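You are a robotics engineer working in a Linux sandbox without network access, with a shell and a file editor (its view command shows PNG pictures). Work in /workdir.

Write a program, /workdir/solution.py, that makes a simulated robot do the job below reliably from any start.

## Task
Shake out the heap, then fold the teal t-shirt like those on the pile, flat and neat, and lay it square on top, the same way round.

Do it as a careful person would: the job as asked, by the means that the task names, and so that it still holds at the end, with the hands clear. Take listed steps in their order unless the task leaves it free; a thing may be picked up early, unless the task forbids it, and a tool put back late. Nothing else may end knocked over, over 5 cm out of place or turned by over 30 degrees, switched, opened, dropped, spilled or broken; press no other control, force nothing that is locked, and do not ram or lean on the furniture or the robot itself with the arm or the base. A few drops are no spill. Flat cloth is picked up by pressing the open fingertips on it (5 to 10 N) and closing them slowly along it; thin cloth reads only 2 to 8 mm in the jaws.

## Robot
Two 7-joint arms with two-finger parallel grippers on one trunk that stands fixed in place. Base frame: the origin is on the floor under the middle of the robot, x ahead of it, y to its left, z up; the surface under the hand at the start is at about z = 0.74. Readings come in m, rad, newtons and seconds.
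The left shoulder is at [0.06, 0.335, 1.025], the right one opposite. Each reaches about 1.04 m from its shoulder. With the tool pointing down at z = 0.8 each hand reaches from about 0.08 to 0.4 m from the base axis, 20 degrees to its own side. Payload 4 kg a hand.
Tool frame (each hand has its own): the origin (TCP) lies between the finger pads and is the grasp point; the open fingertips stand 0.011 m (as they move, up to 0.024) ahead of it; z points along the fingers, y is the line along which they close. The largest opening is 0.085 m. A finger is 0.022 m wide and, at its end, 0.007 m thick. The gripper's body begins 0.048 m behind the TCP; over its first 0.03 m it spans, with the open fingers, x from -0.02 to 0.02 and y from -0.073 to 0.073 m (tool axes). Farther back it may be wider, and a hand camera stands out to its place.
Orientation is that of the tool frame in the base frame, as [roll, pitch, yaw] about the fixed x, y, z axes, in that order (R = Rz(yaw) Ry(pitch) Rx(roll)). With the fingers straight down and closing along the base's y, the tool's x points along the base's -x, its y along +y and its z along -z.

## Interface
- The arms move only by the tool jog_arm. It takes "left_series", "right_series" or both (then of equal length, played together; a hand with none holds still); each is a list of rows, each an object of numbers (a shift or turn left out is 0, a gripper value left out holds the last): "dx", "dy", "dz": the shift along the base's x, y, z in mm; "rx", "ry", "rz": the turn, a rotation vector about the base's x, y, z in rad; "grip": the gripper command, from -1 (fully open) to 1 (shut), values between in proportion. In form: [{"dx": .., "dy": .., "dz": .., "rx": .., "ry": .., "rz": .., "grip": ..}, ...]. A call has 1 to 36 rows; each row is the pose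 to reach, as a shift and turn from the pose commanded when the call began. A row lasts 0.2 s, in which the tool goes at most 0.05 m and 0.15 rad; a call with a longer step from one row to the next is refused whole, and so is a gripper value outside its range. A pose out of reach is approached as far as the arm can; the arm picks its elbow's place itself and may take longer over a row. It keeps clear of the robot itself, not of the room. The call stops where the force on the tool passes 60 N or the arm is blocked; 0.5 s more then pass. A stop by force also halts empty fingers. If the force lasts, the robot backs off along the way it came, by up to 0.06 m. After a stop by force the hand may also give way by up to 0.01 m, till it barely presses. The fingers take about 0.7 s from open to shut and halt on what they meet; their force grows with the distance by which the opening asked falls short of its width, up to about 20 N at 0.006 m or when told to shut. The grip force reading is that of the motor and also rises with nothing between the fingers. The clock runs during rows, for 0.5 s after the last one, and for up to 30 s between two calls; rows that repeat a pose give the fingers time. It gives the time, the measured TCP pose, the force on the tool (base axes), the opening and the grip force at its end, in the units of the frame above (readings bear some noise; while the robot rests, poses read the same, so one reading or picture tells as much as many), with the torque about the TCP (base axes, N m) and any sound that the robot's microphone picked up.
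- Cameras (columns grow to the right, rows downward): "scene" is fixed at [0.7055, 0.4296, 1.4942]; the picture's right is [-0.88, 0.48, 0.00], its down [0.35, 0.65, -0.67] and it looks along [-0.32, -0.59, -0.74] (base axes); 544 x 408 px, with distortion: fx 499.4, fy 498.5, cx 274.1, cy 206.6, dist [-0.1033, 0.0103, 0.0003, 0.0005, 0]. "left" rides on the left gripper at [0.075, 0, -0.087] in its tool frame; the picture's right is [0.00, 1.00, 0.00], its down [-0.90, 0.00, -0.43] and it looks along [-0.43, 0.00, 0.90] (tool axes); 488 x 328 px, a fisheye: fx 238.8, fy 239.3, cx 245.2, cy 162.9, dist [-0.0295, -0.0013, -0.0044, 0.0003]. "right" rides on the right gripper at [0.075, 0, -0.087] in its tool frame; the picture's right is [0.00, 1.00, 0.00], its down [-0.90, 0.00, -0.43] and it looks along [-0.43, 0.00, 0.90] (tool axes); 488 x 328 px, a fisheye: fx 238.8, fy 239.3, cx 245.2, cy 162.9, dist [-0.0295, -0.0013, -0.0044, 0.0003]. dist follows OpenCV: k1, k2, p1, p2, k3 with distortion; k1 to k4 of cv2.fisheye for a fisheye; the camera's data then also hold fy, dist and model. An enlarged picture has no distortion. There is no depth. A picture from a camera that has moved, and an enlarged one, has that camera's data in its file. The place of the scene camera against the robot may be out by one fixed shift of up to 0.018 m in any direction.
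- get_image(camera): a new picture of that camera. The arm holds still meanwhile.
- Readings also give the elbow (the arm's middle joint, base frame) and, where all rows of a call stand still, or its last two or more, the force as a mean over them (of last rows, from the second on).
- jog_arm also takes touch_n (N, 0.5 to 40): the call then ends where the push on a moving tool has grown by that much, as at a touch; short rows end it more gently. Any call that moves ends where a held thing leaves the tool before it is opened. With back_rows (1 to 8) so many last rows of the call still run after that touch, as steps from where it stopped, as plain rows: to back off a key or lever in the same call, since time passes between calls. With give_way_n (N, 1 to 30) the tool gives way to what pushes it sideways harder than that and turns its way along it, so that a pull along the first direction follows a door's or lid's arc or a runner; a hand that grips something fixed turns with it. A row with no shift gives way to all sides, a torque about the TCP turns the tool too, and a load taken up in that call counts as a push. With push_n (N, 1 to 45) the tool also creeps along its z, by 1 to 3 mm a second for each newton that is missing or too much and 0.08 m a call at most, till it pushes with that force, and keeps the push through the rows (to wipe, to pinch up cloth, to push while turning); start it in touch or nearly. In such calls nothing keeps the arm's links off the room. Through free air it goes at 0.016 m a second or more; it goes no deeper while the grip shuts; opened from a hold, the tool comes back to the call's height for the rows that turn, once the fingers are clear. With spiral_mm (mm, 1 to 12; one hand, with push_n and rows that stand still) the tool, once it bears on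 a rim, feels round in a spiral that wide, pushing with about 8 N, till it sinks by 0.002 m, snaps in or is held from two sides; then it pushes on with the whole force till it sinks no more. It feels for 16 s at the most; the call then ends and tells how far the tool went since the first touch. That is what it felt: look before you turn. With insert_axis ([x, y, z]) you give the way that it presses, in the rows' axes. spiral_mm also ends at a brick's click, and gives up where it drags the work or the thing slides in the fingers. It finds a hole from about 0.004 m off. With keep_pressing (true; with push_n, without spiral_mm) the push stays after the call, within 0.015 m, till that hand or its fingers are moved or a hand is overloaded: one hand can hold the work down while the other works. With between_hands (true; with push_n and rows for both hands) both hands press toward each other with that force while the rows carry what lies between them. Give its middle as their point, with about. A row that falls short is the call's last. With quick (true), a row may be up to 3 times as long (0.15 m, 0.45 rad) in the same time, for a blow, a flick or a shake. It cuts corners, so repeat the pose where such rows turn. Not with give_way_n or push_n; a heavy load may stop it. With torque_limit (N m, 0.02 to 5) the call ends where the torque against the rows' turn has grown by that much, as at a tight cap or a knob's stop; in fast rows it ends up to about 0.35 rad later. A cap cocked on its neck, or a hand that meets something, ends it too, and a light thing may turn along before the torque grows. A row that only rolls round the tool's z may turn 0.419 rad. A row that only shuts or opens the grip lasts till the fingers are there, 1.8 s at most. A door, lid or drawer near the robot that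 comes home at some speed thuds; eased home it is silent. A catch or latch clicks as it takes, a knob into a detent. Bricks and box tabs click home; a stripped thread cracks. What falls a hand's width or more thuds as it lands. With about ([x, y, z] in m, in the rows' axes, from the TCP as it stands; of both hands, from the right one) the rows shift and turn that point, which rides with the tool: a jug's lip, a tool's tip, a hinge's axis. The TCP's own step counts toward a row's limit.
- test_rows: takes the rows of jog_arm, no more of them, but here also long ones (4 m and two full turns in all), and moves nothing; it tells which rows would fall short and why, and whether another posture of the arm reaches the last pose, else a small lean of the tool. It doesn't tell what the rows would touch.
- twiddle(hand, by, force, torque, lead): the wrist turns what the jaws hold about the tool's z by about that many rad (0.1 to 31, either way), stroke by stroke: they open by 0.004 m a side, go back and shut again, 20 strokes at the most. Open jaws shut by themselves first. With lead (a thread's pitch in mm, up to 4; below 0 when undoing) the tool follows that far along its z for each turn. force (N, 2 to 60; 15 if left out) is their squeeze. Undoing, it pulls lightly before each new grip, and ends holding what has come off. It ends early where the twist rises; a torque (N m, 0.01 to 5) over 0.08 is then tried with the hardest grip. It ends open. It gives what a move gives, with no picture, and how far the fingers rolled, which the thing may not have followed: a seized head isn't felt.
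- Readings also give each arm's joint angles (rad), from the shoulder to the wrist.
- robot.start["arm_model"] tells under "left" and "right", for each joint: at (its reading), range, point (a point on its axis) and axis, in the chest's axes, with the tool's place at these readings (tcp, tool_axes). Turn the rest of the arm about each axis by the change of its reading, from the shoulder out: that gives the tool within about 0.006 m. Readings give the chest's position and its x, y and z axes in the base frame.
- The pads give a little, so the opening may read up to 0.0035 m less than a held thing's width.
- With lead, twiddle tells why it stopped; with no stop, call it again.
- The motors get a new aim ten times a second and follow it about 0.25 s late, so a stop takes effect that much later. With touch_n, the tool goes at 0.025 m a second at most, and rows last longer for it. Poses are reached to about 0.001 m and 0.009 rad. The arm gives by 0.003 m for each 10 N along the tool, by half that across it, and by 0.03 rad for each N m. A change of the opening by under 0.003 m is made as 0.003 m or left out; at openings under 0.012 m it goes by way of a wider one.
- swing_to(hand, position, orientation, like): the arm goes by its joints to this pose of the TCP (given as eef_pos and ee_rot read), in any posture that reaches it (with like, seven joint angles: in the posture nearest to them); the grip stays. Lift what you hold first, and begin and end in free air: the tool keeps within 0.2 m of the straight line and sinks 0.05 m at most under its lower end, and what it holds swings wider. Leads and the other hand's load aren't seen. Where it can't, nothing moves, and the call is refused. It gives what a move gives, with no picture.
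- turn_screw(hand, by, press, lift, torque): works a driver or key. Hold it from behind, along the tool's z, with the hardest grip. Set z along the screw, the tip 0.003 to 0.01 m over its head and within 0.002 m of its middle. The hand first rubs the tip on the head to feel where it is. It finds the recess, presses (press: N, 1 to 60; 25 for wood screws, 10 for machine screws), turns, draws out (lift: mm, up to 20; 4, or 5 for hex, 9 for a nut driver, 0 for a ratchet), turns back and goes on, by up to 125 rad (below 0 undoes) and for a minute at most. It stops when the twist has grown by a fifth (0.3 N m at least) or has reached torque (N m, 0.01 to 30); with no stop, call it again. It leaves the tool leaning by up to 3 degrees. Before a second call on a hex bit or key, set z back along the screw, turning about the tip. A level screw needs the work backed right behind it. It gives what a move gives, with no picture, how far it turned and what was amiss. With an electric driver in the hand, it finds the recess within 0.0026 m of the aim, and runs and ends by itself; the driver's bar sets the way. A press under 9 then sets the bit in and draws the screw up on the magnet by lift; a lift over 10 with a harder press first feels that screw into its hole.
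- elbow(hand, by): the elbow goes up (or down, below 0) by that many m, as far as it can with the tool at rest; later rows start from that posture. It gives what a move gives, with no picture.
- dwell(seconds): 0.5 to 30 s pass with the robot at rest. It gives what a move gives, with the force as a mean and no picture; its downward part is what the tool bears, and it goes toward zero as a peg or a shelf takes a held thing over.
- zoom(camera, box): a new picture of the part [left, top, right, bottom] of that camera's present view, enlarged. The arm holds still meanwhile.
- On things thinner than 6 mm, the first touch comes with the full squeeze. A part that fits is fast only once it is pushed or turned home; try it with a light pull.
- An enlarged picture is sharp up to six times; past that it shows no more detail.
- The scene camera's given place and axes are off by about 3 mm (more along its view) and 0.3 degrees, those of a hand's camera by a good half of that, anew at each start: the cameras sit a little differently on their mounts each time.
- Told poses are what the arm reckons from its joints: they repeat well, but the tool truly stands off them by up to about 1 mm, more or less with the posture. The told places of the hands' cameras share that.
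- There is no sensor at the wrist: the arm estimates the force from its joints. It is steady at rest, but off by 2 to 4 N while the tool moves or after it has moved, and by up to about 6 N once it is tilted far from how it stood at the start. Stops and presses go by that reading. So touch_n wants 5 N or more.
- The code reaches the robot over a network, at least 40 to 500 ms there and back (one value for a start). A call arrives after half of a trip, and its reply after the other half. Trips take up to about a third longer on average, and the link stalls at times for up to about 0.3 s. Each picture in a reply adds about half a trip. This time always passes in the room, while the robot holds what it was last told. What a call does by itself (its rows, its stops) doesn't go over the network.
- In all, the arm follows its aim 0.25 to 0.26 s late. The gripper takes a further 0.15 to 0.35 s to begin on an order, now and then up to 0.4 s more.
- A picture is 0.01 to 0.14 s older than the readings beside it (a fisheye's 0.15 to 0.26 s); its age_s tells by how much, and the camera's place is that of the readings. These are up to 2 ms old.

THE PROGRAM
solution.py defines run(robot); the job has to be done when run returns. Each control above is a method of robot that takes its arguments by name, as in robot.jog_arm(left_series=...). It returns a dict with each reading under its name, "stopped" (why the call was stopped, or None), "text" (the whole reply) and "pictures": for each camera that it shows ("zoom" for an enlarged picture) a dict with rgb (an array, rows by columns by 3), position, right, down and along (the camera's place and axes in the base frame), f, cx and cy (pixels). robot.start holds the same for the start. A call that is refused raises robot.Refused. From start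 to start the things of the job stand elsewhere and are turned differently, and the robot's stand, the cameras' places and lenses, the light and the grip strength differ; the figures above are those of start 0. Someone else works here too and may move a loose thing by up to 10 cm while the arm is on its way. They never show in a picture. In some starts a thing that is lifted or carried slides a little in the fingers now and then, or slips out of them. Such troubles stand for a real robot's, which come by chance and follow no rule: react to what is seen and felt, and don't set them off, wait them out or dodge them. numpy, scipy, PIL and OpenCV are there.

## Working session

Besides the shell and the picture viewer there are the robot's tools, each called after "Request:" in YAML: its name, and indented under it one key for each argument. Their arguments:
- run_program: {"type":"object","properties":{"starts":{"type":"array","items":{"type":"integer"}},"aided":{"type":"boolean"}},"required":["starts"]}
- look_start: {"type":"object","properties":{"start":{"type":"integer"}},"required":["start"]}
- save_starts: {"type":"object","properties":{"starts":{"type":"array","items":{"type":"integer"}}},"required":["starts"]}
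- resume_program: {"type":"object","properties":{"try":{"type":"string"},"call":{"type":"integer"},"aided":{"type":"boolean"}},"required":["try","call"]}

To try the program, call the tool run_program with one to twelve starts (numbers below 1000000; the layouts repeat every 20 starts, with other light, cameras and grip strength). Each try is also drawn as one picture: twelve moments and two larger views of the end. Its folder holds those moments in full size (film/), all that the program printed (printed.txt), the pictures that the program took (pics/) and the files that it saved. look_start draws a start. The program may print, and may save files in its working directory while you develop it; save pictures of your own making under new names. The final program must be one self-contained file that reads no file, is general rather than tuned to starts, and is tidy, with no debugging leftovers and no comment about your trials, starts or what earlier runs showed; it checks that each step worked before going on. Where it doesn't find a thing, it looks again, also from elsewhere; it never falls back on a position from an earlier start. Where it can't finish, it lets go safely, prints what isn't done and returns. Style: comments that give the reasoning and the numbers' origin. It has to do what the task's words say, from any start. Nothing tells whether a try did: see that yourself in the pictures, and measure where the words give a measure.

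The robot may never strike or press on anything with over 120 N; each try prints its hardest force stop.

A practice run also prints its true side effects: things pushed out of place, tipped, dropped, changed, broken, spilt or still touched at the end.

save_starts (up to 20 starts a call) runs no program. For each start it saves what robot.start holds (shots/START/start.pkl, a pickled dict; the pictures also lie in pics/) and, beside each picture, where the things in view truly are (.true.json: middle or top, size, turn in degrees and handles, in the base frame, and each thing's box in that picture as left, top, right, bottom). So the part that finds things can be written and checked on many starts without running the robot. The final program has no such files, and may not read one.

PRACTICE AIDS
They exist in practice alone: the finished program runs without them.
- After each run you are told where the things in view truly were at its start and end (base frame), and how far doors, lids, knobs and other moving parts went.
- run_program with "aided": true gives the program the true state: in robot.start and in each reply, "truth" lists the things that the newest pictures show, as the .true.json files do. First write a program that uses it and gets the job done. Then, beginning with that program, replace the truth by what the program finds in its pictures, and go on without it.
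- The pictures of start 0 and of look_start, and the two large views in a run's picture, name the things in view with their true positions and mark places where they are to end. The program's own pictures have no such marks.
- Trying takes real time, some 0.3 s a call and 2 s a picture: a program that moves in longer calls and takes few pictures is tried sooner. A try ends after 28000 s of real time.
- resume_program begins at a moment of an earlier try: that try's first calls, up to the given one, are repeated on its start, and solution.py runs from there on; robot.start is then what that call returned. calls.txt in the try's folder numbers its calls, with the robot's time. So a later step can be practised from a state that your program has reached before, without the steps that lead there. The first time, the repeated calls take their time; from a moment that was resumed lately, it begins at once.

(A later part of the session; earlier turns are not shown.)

View /workdir/pics/a.png

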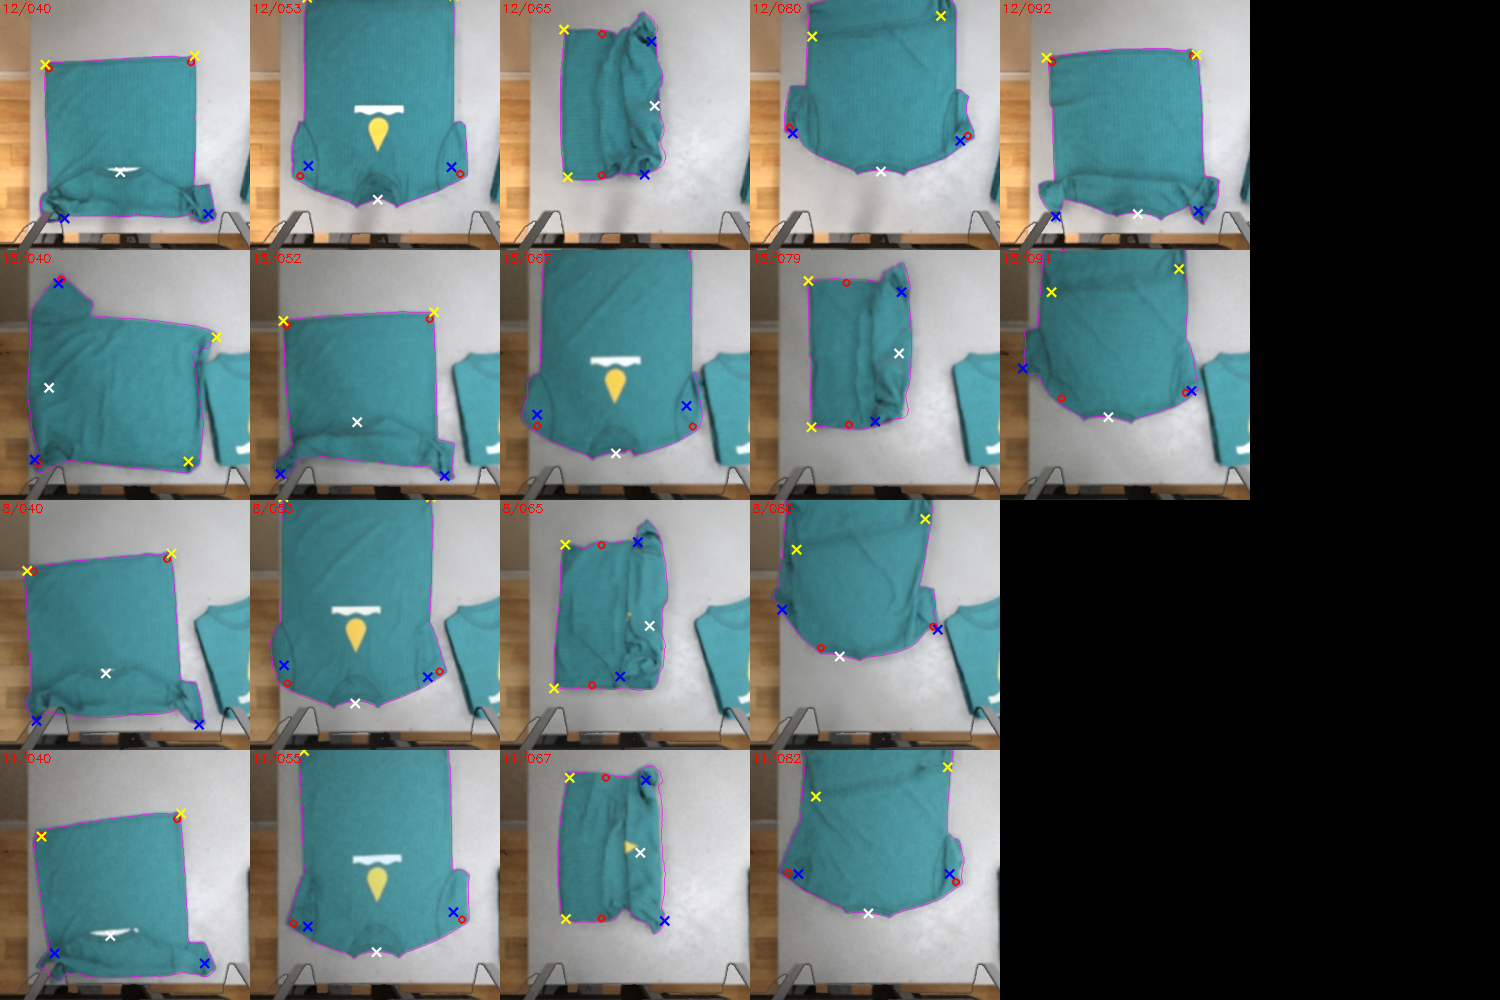

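View /workdir/pics/t.png

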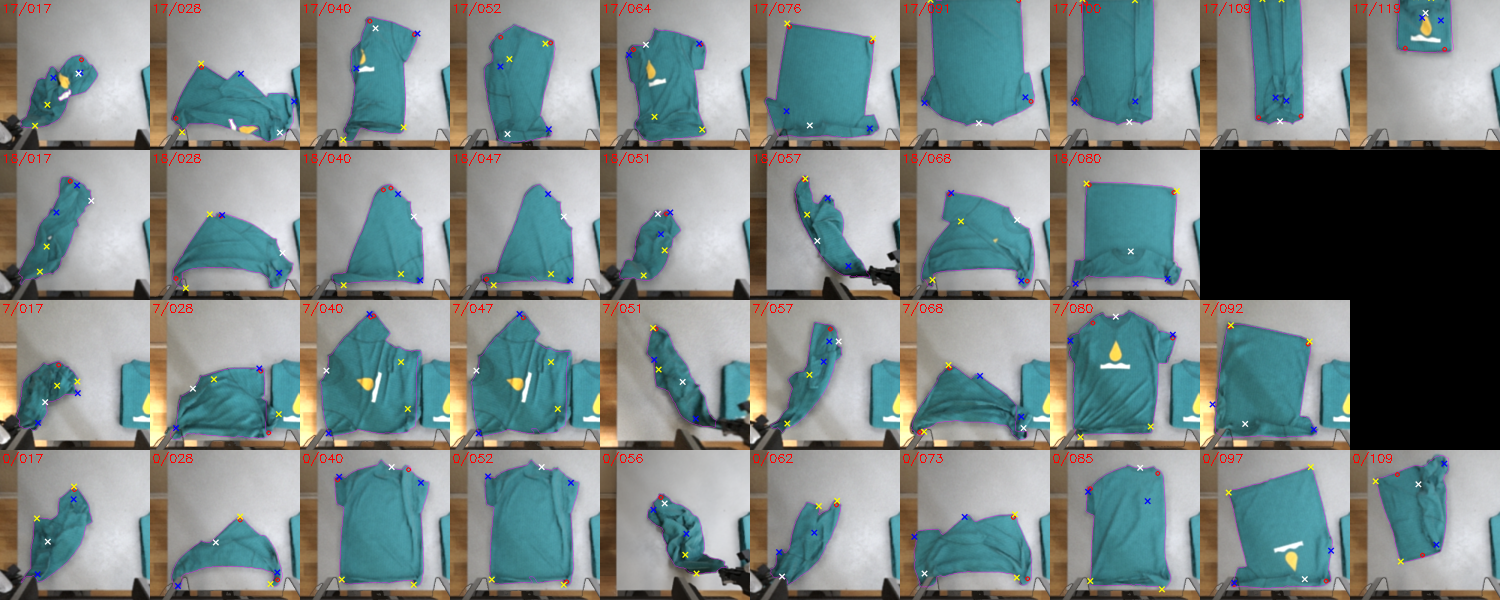

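```bash
cd /workdir && wc -l dev/m1.py dev/m2.py dev/m3.py dev/hooks.py && cat dev/m1.py
```

```text
  291 dev/m1.py
  210 dev/m2.py
  342 dev/m3.py
   99 dev/hooks.py
  942 total
import cv2
import numpy as np
from scipy import ndimage as ndi
from scipy.spatial.transform import Rotation as Rot

HANDS = L, R = 'left', 'right'
SIDE = {L: 1, R: -1}
OTHER = {L: R, R: L}
SHOULDER = {h: np.array([.06, .335 * SIDE[h], 1.025]) for h in HANDS}
UPPER_ARM, FOREARM = .421, .314
TIP = .023
HAND = .3095 + TIP
TABLE = .739
PILE_TOP = TABLE + .04
LEFT_LIMIT = .175

NEAR, COLLAR, HALF = -.115, .23, .135
BODY = .2275

rad = np.radians


class Miss(Exception):
    """A step did not do what it should."""


def unit(degrees):
    return np.array([np.cos(rad(degrees)), np.sin(rad(degrees))])


def bearing(d):
    return np.degrees(np.arctan2(d[1], d[0]))


def across(d):
    return np.array([-d[1], d[0]])


def length(v):
    return np.linalg.norm(v, axis=-1)


def norm(v):
    return v / length(v)


def wrap(degrees):
    return (degrees + 180) % 360 - 180


class Frame:
    def __init__(self, drop, up):
        self.drop, self.up, self.left, self.yaw = drop, up, across(up), bearing(up)

    def at(self, a, b):
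        return self.drop + np.multiply.outer(a, self.up) + np.multiply.outer(b, self.left)

    def local(self, xy):
        return (xy - self.drop) @ self.up, (xy - self.drop) @ self.left

    def shifted(self, a, b):
        return Frame(self.at(a, b), self.up)


# ---------------------------------------------------------------- seeing

RES = .002
GRID = np.stack(np.meshgrid(np.arange(1.1, .1, -RES), np.arange(.36, -1., -RES), indexing='ij'), -1)


def to_pixel(xy):
    return ((GRID[0, 0] - xy) / RES)[..., ::-1]


def project(cam, points):
    d = points - np.asarray(cam['position'])
    x, y, z = (d @ np.asarray(cam[k]) for k in ('right', 'down', 'along'))
    r = np.hypot(x, y) + 1e-12
    angle = np.arctan2(r, z)
    if cam.get('model') == 'fisheye':
        scale = angle * np.polyval([*cam['dist'][::-1], 1], angle ** 2) / r
    else:
        scale = 1 / np.maximum(z, 1e-6)
    uv = np.stack([cam['f'] * x * scale + cam['cx'], cam.get('fy', cam['f']) * y * scale + cam['cy']], -1)
    return np.where(angle[..., None] < 1.25, uv, -1e3).astype(np.float32)


def tealness(im):
    return (np.minimum(im[..., 1], im[..., 2]) - im[..., 0]) / (im.sum(-1) + 15)


def top_view(cam, z):
    uv = project(cam, np.dstack([GRID, np.full(GRID.shape[:2], z)]))
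    im = cv2.GaussianBlur(cv2.remap(cam['rgb'], uv[..., 0], uv[..., 1], cv2.INTER_LINEAR).astype(np.float32), (0, 0), .8)
    table = im[(abs(GRID[..., 0] - .62) < .38) & (GRID[..., 1] < LEFT_LIMIT) & (im.sum(-1) > 120)]
    table = table[tealness(table) < .04]
    return im * (170 / np.median(table, axis=0)).astype(np.float32) if len(table) else im


def read(im, xy):
    return ndi.map_coordinates(im.astype(np.float32), np.moveaxis(to_pixel(xy)[..., ::-1], -1, 0), order=1)


def fill(polygon):
    m = np.zeros(GRID.shape[:2], np.uint8)
    return cv2.fillPoly(m, [np.round(to_pixel(polygon) * 8).astype(np.int32)], 1, shift=3) > 0


def area(m):
    return m.sum() * RES ** 2


def blobs(m, least):
    labels, _ = ndi.label(m)
    size = np.bincount(labels.ravel())[1:] * RES ** 2
    return [labels == i + 1 for i in np.argsort(-size) if size[i] >= least]


def find_drops(im):
    teal = tealness(im)
    yellow = (im[..., 1] - im[..., 2]) / (im.sum(-1) + 15)
    found = []
    for m in blobs((yellow > .055) & (teal < .01), .0004):
        if area(m) < .008:
            ring = ndi.binary_dilation(m, iterations=6) & ~ndi.binary_dilation(m, iterations=3)
            if (teal[ring] > .05).mean() > .7:
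                found.append((m, ring))
    return found


def find_prints(im):
    teal = tealness(im)
    found = []
    for m, ring in find_drops(im):
        drop = GRID[m].mean(0)
        pale = np.clip(im[..., 0] / np.median(im[ring][:, 0]) - 1.1, 0, 1) * np.clip(1 - teal / np.median(teal[ring]), 0, 1)
        frames = [Frame(drop, unit(a)) for a in range(0, 360, 3)]
        b = np.linspace(-.065, .065, 14)
        lines = read(pale, np.array([[f.at(a, b) for a in (-.069, -.042, -.098)] for f in frames])).mean(-1)
        score = lines @ [1, -.5, -.5]
        if score.max() < .4 or area(m) < .002:
            continue
        frame = frames[np.argmax(score)]
        for _ in range(2):
            a, b = frame.local(GRID)
            band = GRID[(pale > .4) & (abs(a + .069) < .025) & (abs(b) < .095)]
            up = np.linalg.eigh(np.cov(band.T))[1][:, 0]
            frame = Frame(drop, up * np.sign(up @ frame.up))
        found.append(frame)
    return found


def rectangle(frame, margin):
    return frame.at(np.array([COLLAR + margin, NEAR - margin]).repeat(2), (HALF + margin) * np.array([1, -1, -1, 1]))


def cloth_mask(cams, pile, heaped=False):
    z = TABLE + .004
    score, seen = [], []
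    for cam in cams:
        im = top_view(cam, z)
        teal = tealness(im)
        dark = (im.sum(-1) < 150) & (teal < .04)
        dark = ndi.binary_dilation(ndi.binary_opening(dark, iterations=3), iterations=5)
        eye, corners = np.asarray(cam['position']), rectangle(pile, .022)
        shade = eye[:2] + (corners - eye[:2]) * (eye[2] - z) / (eye[2] - PILE_TOP)
        seen.append(~dark & ~fill(cv2.convexHull(np.r_[corners, shade].astype(np.float32))[:, 0]))
        level = np.median(teal[teal > .06]) if (teal > .06).any() else .2
        score.append(np.clip(teal / level, 0, 1))
    score, seen = np.array(score), np.array(seen)
    if heaped:
        cloth = np.where(seen, score, 1).min(0) * seen.any(0)
    else:
        cloth = (score * seen).sum(0) / np.maximum(seen.sum(0), 1)
    found = blobs(ndi.binary_opening(cloth > .38), .003)
    return ndi.binary_fill_holes(found[0]) if found else None


STEP = .003


def outline(m):
    contour = max(cv2.findContours(m.astype(np.uint8), cv2.RETR_EXTERNAL, cv2.CHAIN_APPROX_NONE)[0], key=len)[:, 0]
    c = ndi.gaussian_filter1d(GRID[contour[:, 1], contour[:, 0]], 1.2, axis=0, mode='wrap')
    if np.sum(c[:, 0] * np.roll(c[:, 1], -1) - c[:, 1] * np.roll(c[:, 0], -1)) < 0:
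        c = c[::-1]
    c = np.r_[c, c[:1]]
    way = np.r_[0, np.cumsum(length(np.diff(c, axis=0)))]
    return np.stack([np.interp(np.arange(0, way[-1], STEP), way, x) for x in c.T], -1)


def edge(m, start, direction, most=.5):
    steps = np.arange(0, most, .001)
    inside = read(m, np.asarray(start)[..., None, :] + steps[:, None] * direction) > .5
    return (inside * steps).max(-1)


def turns(c, steps):
    return wrap(bearing((np.roll(c, -steps, 0) - c).T) - bearing((c - np.roll(c, steps, 0)).T))


def stretch_of(c, i, j):
    return c[(i + np.arange((j - i) % len(c) + 1)) % len(c)]


def within_reach(xy):
    return (xy[:, 1] < LEFT_LIMIT) & (xy[:, 0] > .225) & (xy[:, 0] < .96)


def best(c, score):
    if not within_reach(c).any():
        raise Miss('the shirt is out of reach')
    return np.argmax(np.where(within_reach(c), score, -np.inf))


def notch(way):
    if len(way) < 3:
        return .1
    hull = cv2.convexHull(np.r_[way, way[[0, -1]] + across(norm(way[-1] - way[0]))].astype(np.float32))
    return max(cv2.pointPolygonTest(hull, p.tolist(), True) for p in way)


def neighbouring_tips(m, ends):
    c = outline(m)
    peak = best(c, c[:, 0] + .06 * np.clip(turns(c, 15) / 90, 0, 1))
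    left, right = (best(c, c @ [-.6, side] - 9 * np.maximum(length(c - end) - .14, 0)) for end, side in zip(ends, (1, -1)))
    cost = {}
    for end, way in (left, stretch_of(c, peak, left)), (right, stretch_of(c, right, peak)):
        cost[end] = length(c[peak] - c[end]) + 8 * notch(way[way[:, 0] > ends[0][0] + .09])
    return c[peak], c[min(cost, key=cost.get)]


def find_hems(m):
    c = outline(m)
    n = len(c)
    turn = turns(c, 20)
    corners = np.flatnonzero((turn > 45) & (turn == ndi.maximum_filter1d(turn, 31, mode='wrap')))
    found = []
    for i in corners:
        for j in corners:
            width = length(c[j] - c[i])
            if not .33 < width < .5:
                continue
            along = norm(c[j] - c[i])
            inward = across(along)
            bow = abs((stretch_of(c, i, j) - c[i]) @ inward).max()
            angles = np.array([wrap(bearing(c[i - 70] - c[i]) - bearing(along)),
                               wrap(bearing(-along) - bearing(c[(j + 70) % n] - c[j]))])
            body = c[i] + np.linspace(.06, width - .06, 9)[:, None, None] * along + np.linspace(.04, .24, 6)[:, None] * inward
            if bow < .035 and abs(angles - 92).max() < 28 and read(m, body).mean() > .9:
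                found.append((abs(width - .45) / 4 + bow + abs(angles - 90).mean() / 1500, c[i], c[j]))
    return found


def corner_spot(m, corner, out, side):
    near = GRID[m & (length(GRID - corner) < .12)]
    margins = HEM_INSET * out, SIDE_INSET * side, .7 * (HEM_INSET * out + SIDE_INSET * side)
    good = near[np.all([read(m, near + margin) > .5 for margin in margins], 0)]
    return good[best(good, good @ (1.5 * out + side))]


def tip_spot(m, tip, depth=.02):
    cloth = GRID[m]
    inward = norm(cloth[length(cloth - tip) < .045].mean(0) - tip)
    return tip + depth * inward, inward


def sides(m, frame, a):
    return np.array([edge(m, frame.at(a, 0), SIDE[h] * frame.left) for h in HANDS])


def ends(m, frame, b, middle=.15):
    return [middle + s * edge(m, frame.at(middle, b), s * frame.up, .7) for s in (-1, 1)]


def centre_line(m, first, last):
    frame = Frame(GRID[m].mean(0), unit(0))
    for _ in range(3):
        a = np.median(ends(m, frame, np.linspace(-.1, .1, 9), 0)[1]) - np.linspace(first, last, 12)
        slope, offset = np.polyfit(a, [.5, -.5] @ sides(m, frame, a), 1)
        frame = Frame(frame.at(0, offset), norm(frame.up + slope * frame.left))
    return frame.shifted(ends(m, frame, np.linspace(-.11, .11, 45), 0)[0].min(), 0)


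def collar_offset(m, frame):
    def lopsided(shift):
        top = ends(m, frame, shift + np.linspace(-.14, .14, 57))[0]
        return np.minimum(abs(top - top[::-1]), .015).mean()

    return min(np.arange(-.04, .041, .002), key=lopsided)
```

```bash
cd /workdir && cat dev/m2.py && cat dev/hooks.py && cat dev/variants.py && cat dev/mk.sh && cat dev/ed.py
```

```text
# ---------------------------------------------------------------- moving

def tool(head, tilt, roll=0.):
    angles = np.stack(np.broadcast_arrays(roll, -tilt, head), -1)
    return Rot.from_euler('zyz', angles, degrees=True) * Rot.from_matrix(np.diag([1., -1, -1]))


def fingers(rotation):
    return rotation.as_matrix()[:, 2]


def radial(hand, xy):
    return bearing(xy[:2] - SHOULDER[hand][:2])


def wrist(hand, tip, head, tilt):
    t = rad(np.atleast_1d(tilt))
    along = np.c_[np.outer(np.sin(t), unit(head)), -np.cos(t)]
    return tip - HAND * along - SHOULDER[hand], along


def lean(hand, tip, head, tilt, far=.705):
    tilts = np.arange(-50, 125, .5)
    w, along = wrist(hand, tip, head, tilts)
    d = length(w)
    bend = np.arccos((w * along).sum(1) / d) - np.arccos(np.clip((d * d + FOREARM ** 2 - UPPER_ARM ** 2) / (2 * d * FOREARM), -1, 1))
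    trouble = np.maximum(d - far, 0) + np.maximum(.28 - d, 0) + .2 * np.maximum(bend - 1.88, 0)
    return tilts[np.argmin(abs(tilts - tilt) + 1e4 * trouble)]


def heading(hand, xy, direction):
    r = radial(hand, xy)
    limit = np.interp(length(xy - SHOULDER[hand][:2]), [.33, .4, .68, .76, .9], [20, 90, 90, 40, 15])
    return r + np.clip((bearing(direction) - r + 90) % 180 - 90, -limit, limit)


def chain(model, joints):
    turn, shift, axes, points = np.eye(3), np.array([0, 0, 1.025]), [], []
    for axis, point, zero, q in zip(np.array(model['axis']), np.array(model['point']), model['at'], joints):
        axes.append(turn @ axis)
        points.append(turn @ point + shift)
        joint = Rot.from_rotvec(axis * (q - zero)).as_matrix()
        shift, turn = shift + turn @ (point - joint @ point), turn @ joint
    return turn @ model['tcp'] + shift, Rot.from_matrix(turn @ np.array(model['tool_axes']).T), np.array(axes), np.array(points)


def posture(model, hand, tip, rotation, swivel):
    reach = tip - HAND * fingers(rotation) - SHOULDER[hand]
    n, d = norm(reach), min(length(reach), .73)
    up = norm([0, 0, 1] - n * n[2])
    a = (UPPER_ARM ** 2 + d * d - FOREARM ** 2) / (2 * d)
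    elbow = SHOULDER[hand] + n * a + np.sqrt(UPPER_ARM ** 2 - a * a) * (unit(swivel) @ [up, np.cross(up, n) * SIDE[hand]])
    q = np.array([-.3, .9, -.8, 1.4, .7, 1.3, -.6])
    for _ in range(60):
        tcp, now, axes, points = chain(model, q)
        error = np.r_[tip - TIP * fingers(rotation) - tcp, .3 * (rotation * now.inv()).as_rotvec(), .4 * (elbow - points[3])]
        jacobian = np.vstack([np.cross(axes, tcp - points).T, .3 * axes.T,
                              .4 * np.cross(axes, points[3] - points).T * (np.arange(7) < 3)])
        step = np.linalg.solve(jacobian.T @ jacobian + 1e-3 * np.eye(7), jacobian.T @ error)
        q += step * min(1, .15 / (abs(step).max() + 1e-9))
    return (q + np.pi) % (2 * np.pi) - np.pi


def at(xy, z, head=None, tilt=None, roll=None, width=None):
    return dict(tip=np.array([xy[0], xy[1], z], float), head=head, tilt=tilt, roll=roll, width=width)


def pair(x, y, z, span, tilt, turn=0):
    return {h: at([x, y] + SIDE[h] * span / 2 * unit(90 + turn), z, .4 * turn - 20 * SIDE[h], tilt) for h in HANDS}


def jaws(hands, width, rows=1):
    return dict({h: dict(width=width) for h in hands}, rows=rows)


def let_go(hands, width=.025):
    return [jaws(hands, width * k) for k in (.33, .66, 1)]


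def pause(rows):
    return dict(rows=rows)


class Arms:
    def __init__(self, robot):
        self.robot, self.last, self.angles, self.held = robot, robot.start, {}, set()

    def tcp(self, hand):
        return np.array(self.last[hand + '_eef_pos'])

    def rotation(self, hand):
        return Rot.from_euler('xyz', self.last[hand + '_ee_rot'])

    def tip(self, hand):
        return self.tcp(hand) + TIP * fingers(self.rotation(hand))

    def span(self):
        return length(self.tip(L) - self.tip(R))

    def holds(self, hand):
        return .001 < self.last[hand + '_width'] < .02

    def state(self, hand):
        if hand not in self.angles:
            m = self.rotation(hand).as_matrix()
            head = bearing([-m[1, 1], m[0, 1]])
            self.angles[hand] = np.r_[head, bearing([-m[2, 2], m[:2, 2] @ unit(head)]), 0]
        return np.r_[self.tip(hand), self.angles[hand]]

    def up(self, hands, dz):
        return {h: at(self.tip(h), self.tip(h)[2] + dz) for h in hands}

    def plan(self, legs, step, turn):
        now = {h: self.state(h) for leg in legs for h in leg if h in HANDS}
        paths = {h: [] for h in now}
        share = np.linspace(0, 1, 41)[:, None]
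        for leg in legs:
            dense, cost = {}, np.zeros(len(share) - 1)
            for h, start in now.items():
                goal, end = leg.get(h, {}), start.copy()
                if 'tip' in goal:
                    end[:3] = goal['tip']
                    if goal['head'] is not None:
                        end[3], end[5] = goal['head'], goal['roll'] or 0
                    end[4] = lean(h, end[:3], end[3], end[4] if goal['tilt'] is None else goal['tilt'], leg.get('far', .705))
                poses = start + share * (end - start)
                if 'tip' in goal:
                    poses[1:-1, 4] = [lean(h, p[:3], p[3], p[4], leg.get('far', .715)) for p in poses[1:-1]]
                rotations = tool(*poses[:, 3:].T)
                angle = (rotations[1:] * rotations[:-1].inv()).magnitude()
                way = length(np.diff(poses[:, :3], axis=0)) + TIP * angle
                cost = np.max([cost, way / leg.get('step', step), angle / turn], axis=0)
                dense[h], now[h] = poses, end
            spent = np.r_[0, np.cumsum(cost + 1e-6)]
            rows = max(leg.get('rows', 1), int(np.ceil(spent[-1] - 1e-3)))
            for h in now:
                paths[h] += [(np.array([np.interp(spent[-1] * i / rows, spent, x) for x in dense[h].T]), leg.get(h, {}).get('width'))
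                             for i in range(1, rows + 1)]
        return paths

    def row(self, hand, pose, width):
        rotation = tool(*pose[3:])
        shift = (pose[:3] - TIP * fingers(rotation) - self.tcp(hand)) * 1000
        turn = (rotation * self.rotation(hand).inv()).as_rotvec()
        row = dict(zip(('dx', 'dy', 'dz', 'rx', 'ry', 'rz'), map(float, [*shift, *turn])))
        if width is not None:
            row['grip'] = float(np.clip(1 - 2 * width / .085, -1, 1))
        return row

    def go(self, *legs, step=.045, turn=.135, short=.02, **options):
        paths = self.plan(legs, step, turn)
        for first in range(0, len(next(iter(paths.values()))), 36):
            part = {h: path[first:first + 36] for h, path in paths.items()}
            self.last = self.robot.jog_arm(**{h + '_series': [self.row(h, *r) for r in p] for h, p in part.items()}, **options)
            for h, p in part.items():
                self.angles[h] = min((pose for pose, _ in p[::-1]), key=lambda pose: round(
                    (tool(*pose[3:]) * self.rotation(h).inv()).magnitude(), 1) + round(length(pose[:3] - self.tip(h)), 2))[3:]
                if any(width for _, width in p):
                    self.held.discard(h)
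            if not all(map(self.holds, self.held)):
                raise Miss('the shirt slipped out of the fingers')
            if self.last['stopped'] and 'touch_n' in options:
                return
            if self.last['stopped'] or max(length(self.tip(h) - p[-1][0][:3]) for h, p in part.items()) > short:
                raise Miss('a move ended early: %s' % (self.last['stopped'] or 'out of reach'))

    def fast(self, *legs):
        self.go(*legs, step=.09, turn=.28, quick=True)

    def swing(self, hand, goal, swivel=35):
        angles = np.r_[goal['head'], lean(hand, goal['tip'], goal['head'], goal['tilt']), goal['roll'] or 0]
        rotation = tool(*angles)
        if length(self.tip(hand) - goal['tip']) > .005 or (rotation * self.rotation(hand).inv()).magnitude() > .03:
            like = posture(self.robot.start['arm_model'][hand], hand, goal['tip'], rotation, swivel)
            self.last = self.robot.swing_to(hand=hand, position=(goal['tip'] - TIP * fingers(rotation)).tolist(),
                                            orientation=rotation.as_euler('xyz').tolist(), like=like.tolist())
        self.angles[hand] = angles

    def picture(self, camera):
        return self.robot.get_image(camera=camera)['pictures'][camera]

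    def pinch(self, spots, width=.03, crossed=False, least=.001):
        low = {}
        for h, spot in spots.items():
            tilt = lean(h, spot['tip'] + [0, 0, .01], spot['head'], spot['tilt'])
            forward = .011 * np.cos(rad(tilt)) * np.clip(tilt / 20, -1, 1)
            low[h] = dict(spot, tilt=tilt, tip=spot['tip'] + [*forward * unit(spot['head']), .007 * abs(np.sin(rad(tilt)))])

        def level(dz, opening=None, **more):
            return dict({h: dict(s, tip=s['tip'] + [0, 0, dz], width=opening) for h, s in low.items()}, **more)

        for h in spots:
            self.swing(h, level(.16)[h], 50 if crossed and h == R else 35)
        for sink, opening, enough in (SINK, width, least), (SINK + .0025, width + .012, .001):
            self.fast(level(.07, opening), level(.018, step=.04), level(.004 - sink), level(-sink),
                      *[level(.0005 * k - sink, opening * (1 - k / 4)) for k in (1, 2, 3, 4)], level(.008 - sink, rows=2))
            self.held |= {h for h in low if self.holds(h) and self.last[h + '_width'] > enough}
            low = {h: s for h, s in low.items() if h not in self.held}
            if not low:
                return
            self.fast(*let_go(low))
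        raise Miss('the fingers got no cloth')

    def stretch(self, most=.78):
        apart = norm(self.tip(L) - self.tip(R)) * max(most - self.span(), .01) / 2
        ends = {h: self.tip(h) + SIDE[h] * apart for h in HANDS}
        self.go({h: at(p, p[2]) for h, p in ends.items()}, step=.005, touch_n=6)
        return self.span()




# ======== practice hooks (not part of the final program)
import time, json, sys
_T0 = time.time(); _N = [0]; _LOG = open('log.txt', 'w')
def _f(v): return str(np.round(np.asarray(v, float)).astype(int).tolist()).replace(' ', '')
def _log(*a): print(*a, file=_LOG, flush=True)
def _say(*a): print(*a, flush=True); _log(*a)
class _Spy:
    def __init__(s, r): s.r = r; s.start = r.start; s.Refused = r.Refused; s.tee = None; s.last = r.start
    def __getattr__(s, name):
        def call(**k):
            _N[0] += 1; fr = sys._getframe(1); names = []
            while fr and len(names) < 4:
                if fr.f_code.co_name not in ('go', 'fast', '<listcomp>', '<dictcomp>'): names.append(fr.f_code.co_name)
                fr = fr.f_back
            res = getattr(s.r, name)(**k)
            if 'left_eef_pos' in res: s.last = res
            if name in ('jog_arm', 'swing_to'):
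                extra = [l[:170] for l in res['text'].split('\n') if l and not l.startswith(('clock', 'left_', 'right_', 'chest', 'truth', 'left joints', 'right joints')) and 'stops so far' not in l]
                _log(_N[0], name[:5], '<'.join(names[:2]), 't=%.0f/%.0f' % (res['clock'], time.time() - _T0), *['%s%s w%.1f F%.0f q%.1f,%.1f' % (h[0], _f(np.array(res[h + '_eef_pos']) * 1e3), res[h + '_width'] * 1e3, res[h + '_contact_force'][2], res[h + '_joint angles'][0], res[h + '_joint angles'][6]) for h in HANDS], extra or '')
            if name == 'jog_arm' and names[0] in SNAP: s.r.get_image(camera='scene'); _log('   snap', names[0])
            for t in res.get('truth') or []:
                if 'neck' in t and name == 'get_image': s.tee = t; json.dump(t, open('truth%03d.json' % _N[0], 'w'))
            return res
        return call
_J = [None]; _IM = [None, '']
def _mark(ps):
    if _IM[0] is None: return
    for p in ps: cv2.circle(_IM[0], tuple(np.round(to_pixel(np.asarray(p[:2]))).astype(int).tolist()), 5, (255, 0, 0), 2)
    cv2.imwrite(_IM[1], _IM[0][..., ::-1])
_mask0 = cloth_mask
def cloth_mask(cams, pile, heaped=False):
    m = _mask0(cams, pile, heaped); v = [top_view(c, TABLE + .004) for c in cams]
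    im = v[-1] if len(v) == 1 else np.where((v[1].sum(-1) < 150)[..., None] & (tealness(v[1]) < .04)[..., None], v[0], v[1])
    _IM[0] = np.clip(im * 1.15, 0, 255).astype(np.uint8).copy(); _IM[1] = 'look%03d.png' % _N[0]
    if m is not None:
        cv2.polylines(_IM[0], [to_pixel(outline(m)).round().astype(np.int32)], True, (255, 0, 255)); np.savez_compressed('mask%03d.npz' % _N[0], m=m)
    _mark([]); t = _J[0].arms.robot.tee
    if t: _log('   TRUE', _f(np.array(t['own_corners'] + [t['neck']])[:, :2] * 1e3), t['lies_open'])
    return m
_pinch0 = Arms.pinch
def _pinch(s, spots, *a, **k):
    if not _J[0].on_pile: _mark([v['tip'] for v in spots.values()])
    return _pinch0(s, spots, *a, **k)
Arms.pinch = _pinch
_stretch0 = Arms.stretch
def _stretch(s, *a):
    d = _stretch0(s, *a); _log('  span %.3f' % d); _STORY.append('%.0f' % (d * 1e3)); return d
Arms.stretch = _stretch
_STORY = []
def _note(s, tag, *things): _log('  ', tag, *[_f(np.asarray(t) * (1e3 if np.max(np.abs(t)) < .7 else 1)) for t in things])
Job.note = _note
def _told(name):
    f0 = getattr(Job, name)
    def f(s, *a, **k):
        _STORY.append('%s@%d' % (name, _N[0])); _log('==', name); return f0(s, *a, **k)
    setattr(Job, name, f)
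for _n in 'shake_out lay_from_hem turn_over hang_by fold_side fold_over lay_on_pile recover take_back'.split(): _told(_n)
_fop0 = Job.check_pile
def _fop(s):
    try:
        _fop0(s); _say('CHECK OK')
        if FORCE: raise Miss('forced')
    finally:
        cam = s.cams[0]; c = project(cam, np.r_[s.pile.at(.055, 0), PILE_TOP]); x, y = int(c[0]), int(np.clip(c[1], 135, 193))
        z = s.arms.robot.zoom(camera='right', box=[x - 135, y - 135, x + 135, y + 135])['pictures']['zoom']
        A, B = np.meshgrid(np.arange(.295, -.185, -.001), np.arange(.26, -.22, -.001), indexing='ij')
        uv = project(z, np.dstack([s.pile.at(A, B), np.full_like(A, PILE_TOP + .01)])); im = cv2.remap(z['rgb'], uv[..., 0], uv[..., 1], cv2.INTER_LINEAR)
        im = np.clip(im * (190 / np.median(im[:20].reshape(-1, 3), axis=0)), 0, 255).astype(np.uint8)
        for a in COLLAR, NEAR:
            for b in HALF, -HALF: cv2.drawMarker(im, (int((.26 - b) * 1e3), int((.295 - a) * 1e3)), (255, 0, 0), cv2.MARKER_CROSS, 9)
        cv2.imwrite('pile%03d.png' % _N[0], im[..., ::-1]); t = s.arms.robot.tee
        if t: _log('   TRUE', _f(np.array(s.pile.local(np.array(t['own_corners'] + [t['neck']])[:, :2])).T * 1e3), _f(np.array(s.pile.local(np.array(t['corners'])[:, :2])).T * 1e3), t['top_z'])
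Job.check_pile = _fop
_init0 = Job.__init__
def _init(s, r): _J[0] = s; _init0(s, r)
Job.__init__ = _init
_look0 = Job.look
def _look(s, *a, **k):
    if _TAKEN[0] > 1 or time.time() - _T0 > LIMIT + 1500 * (sys._getframe(1).f_code.co_name != 'spread'): raise SystemExit
    _TAKEN[0] *= 2
    m = _look0(s, *a, **k)
    if _TAKEN[0]: raise SystemExit
    return m
Job.look = _look
_TAKEN = [0]; _tb0 = Job.take_back
def _tb(s):
    if not FORCE: raise SystemExit
    _TAKEN[0] = 1; _tb0(s)
Job.take_back = _tb
_run0 = run
def run(robot):
    layout = min(STARTS, key=lambda s: length(np.array(STARTS[s]) - robot.start['right_eef_pos']))
    globals().update(VARIANTS.get(layout, {})); _say('variant', layout, VARIANTS.get(layout))
    try: _run0(_Spy(robot))
    except SystemExit: _say('time limit')
    finally: _say(*_STORY, 'calls', _N[0], 'real %.0f' % (time.time() - _T0))
STARTS = [[0.4423, -0.1257, 1.0549], [0.4416, -0.1288, 1.1021], [0.4248, -0.1774, 1.1186], [0.4199, -0.1877, 1.0909], [0.4317, -0.1576, 1.0821], [0.5138, -0.1769, 1.0177], [0.4129, -0.2016, 1.0912], [0.419, -0.1894, 1.0931], [0.4389, -0.1368, 1.1114], [0.5, -0.2135, 1.0236], [0.4272, -0.1698, 1.1198], [0.4429, -0.1241, 1.105], [0.4131, -0.2036, 1.1241], [0.4378, -0.1405, 1.1241], [0.5138, -0.1766, 1.0394], [0.4307, -0.1599, 1.0903], [0.435, -0.1488, 1.056], [0.4918, -0.2295, 1.0596], [0.4267, -0.1717, 1.0757], [0.4951, -0.2259, 1.0338]]
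STARTS = {0: [0.4423, -0.1257, 1.0549], 1: [0.4416, -0.1288, 1.1021], 2: [0.4248, -0.1774, 1.1186], 3: [0.4199, -0.1877, 1.0909], 4: [0.4317, -0.1576, 1.0821], 5: [0.5138, -0.1769, 1.0177], 6: [0.4129, -0.2016, 1.0912], 7: [0.419, -0.1894, 1.0931], 8: [0.4389, -0.1368, 1.1114], 9: [0.5, -0.2135, 1.0236], 10: [0.4272, -0.1698, 1.1198], 11: [0.4429, -0.1241, 1.105], 12: [0.4131, -0.2036, 1.1241], 13: [0.4378, -0.1405, 1.1241], 14: [0.5138, -0.1766, 1.0394], 15: [0.4307, -0.1599, 1.0903], 16: [0.435, -0.1488, 1.056], 17: [0.4918, -0.2295, 1.0596], 18: [0.4267, -0.1717, 1.0757], 19: [0.4951, -0.2259, 1.0338], 22: [0.4952, -0.2233, 1.0557], 30: [0.4388, -0.1359, 1.1027], 34: [0.4158, -0.1957, 1.0802], 39: [0.5007, -0.2113, 1.0422], 25: [0.4862, -0.2435, 1.0177], 29: [0.4357, -0.1459, 1.0881], 42: [0.5033, -0.2041, 1.0396], 50: [0.4313, -0.1589, 1.1135], 54: [0.4332, -0.1539, 1.1048], 59: [0.5198, -0.1594, 1.038]}
LIMIT = 3200; SNAP = "fold_over", "lay_on_pile", "turn_over"; FORCE = False
VARIANTS = {2: dict(FORCE=True), 10: dict(), 14: dict(TAUT=-.002), 4: dict(CUFF_LINE=.15, FORCE=True), 17: dict(END_INSET=.015), 18: dict(), 12: dict(), 15: dict(),
            8: dict(), 7: dict(), 11: dict(), 0: dict()}
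cd /workdir; cat dev/m1.py dev/m2.py dev/m3.py > dev/clean.py; cat dev/clean.py dev/hooks.py dev/variants.py > solution.py
m1,m2,m3='/workdir/dev/m1.py','/workdir/dev/m2.py','/workdir/dev/m3.py'
def sub(f,a,b,n=1):
    s=open(f).read(); assert s.count(a)>=1,(f,a); open(f,'w').write(s.replace(a,b) if n==0 else s.replace(a,b,n))
def between(f,a,b,new):
    s=open(f).read(); i=s.index(a); j=s.index(b,i); open(f,'w').write(s[:i]+new+s[j:])
```

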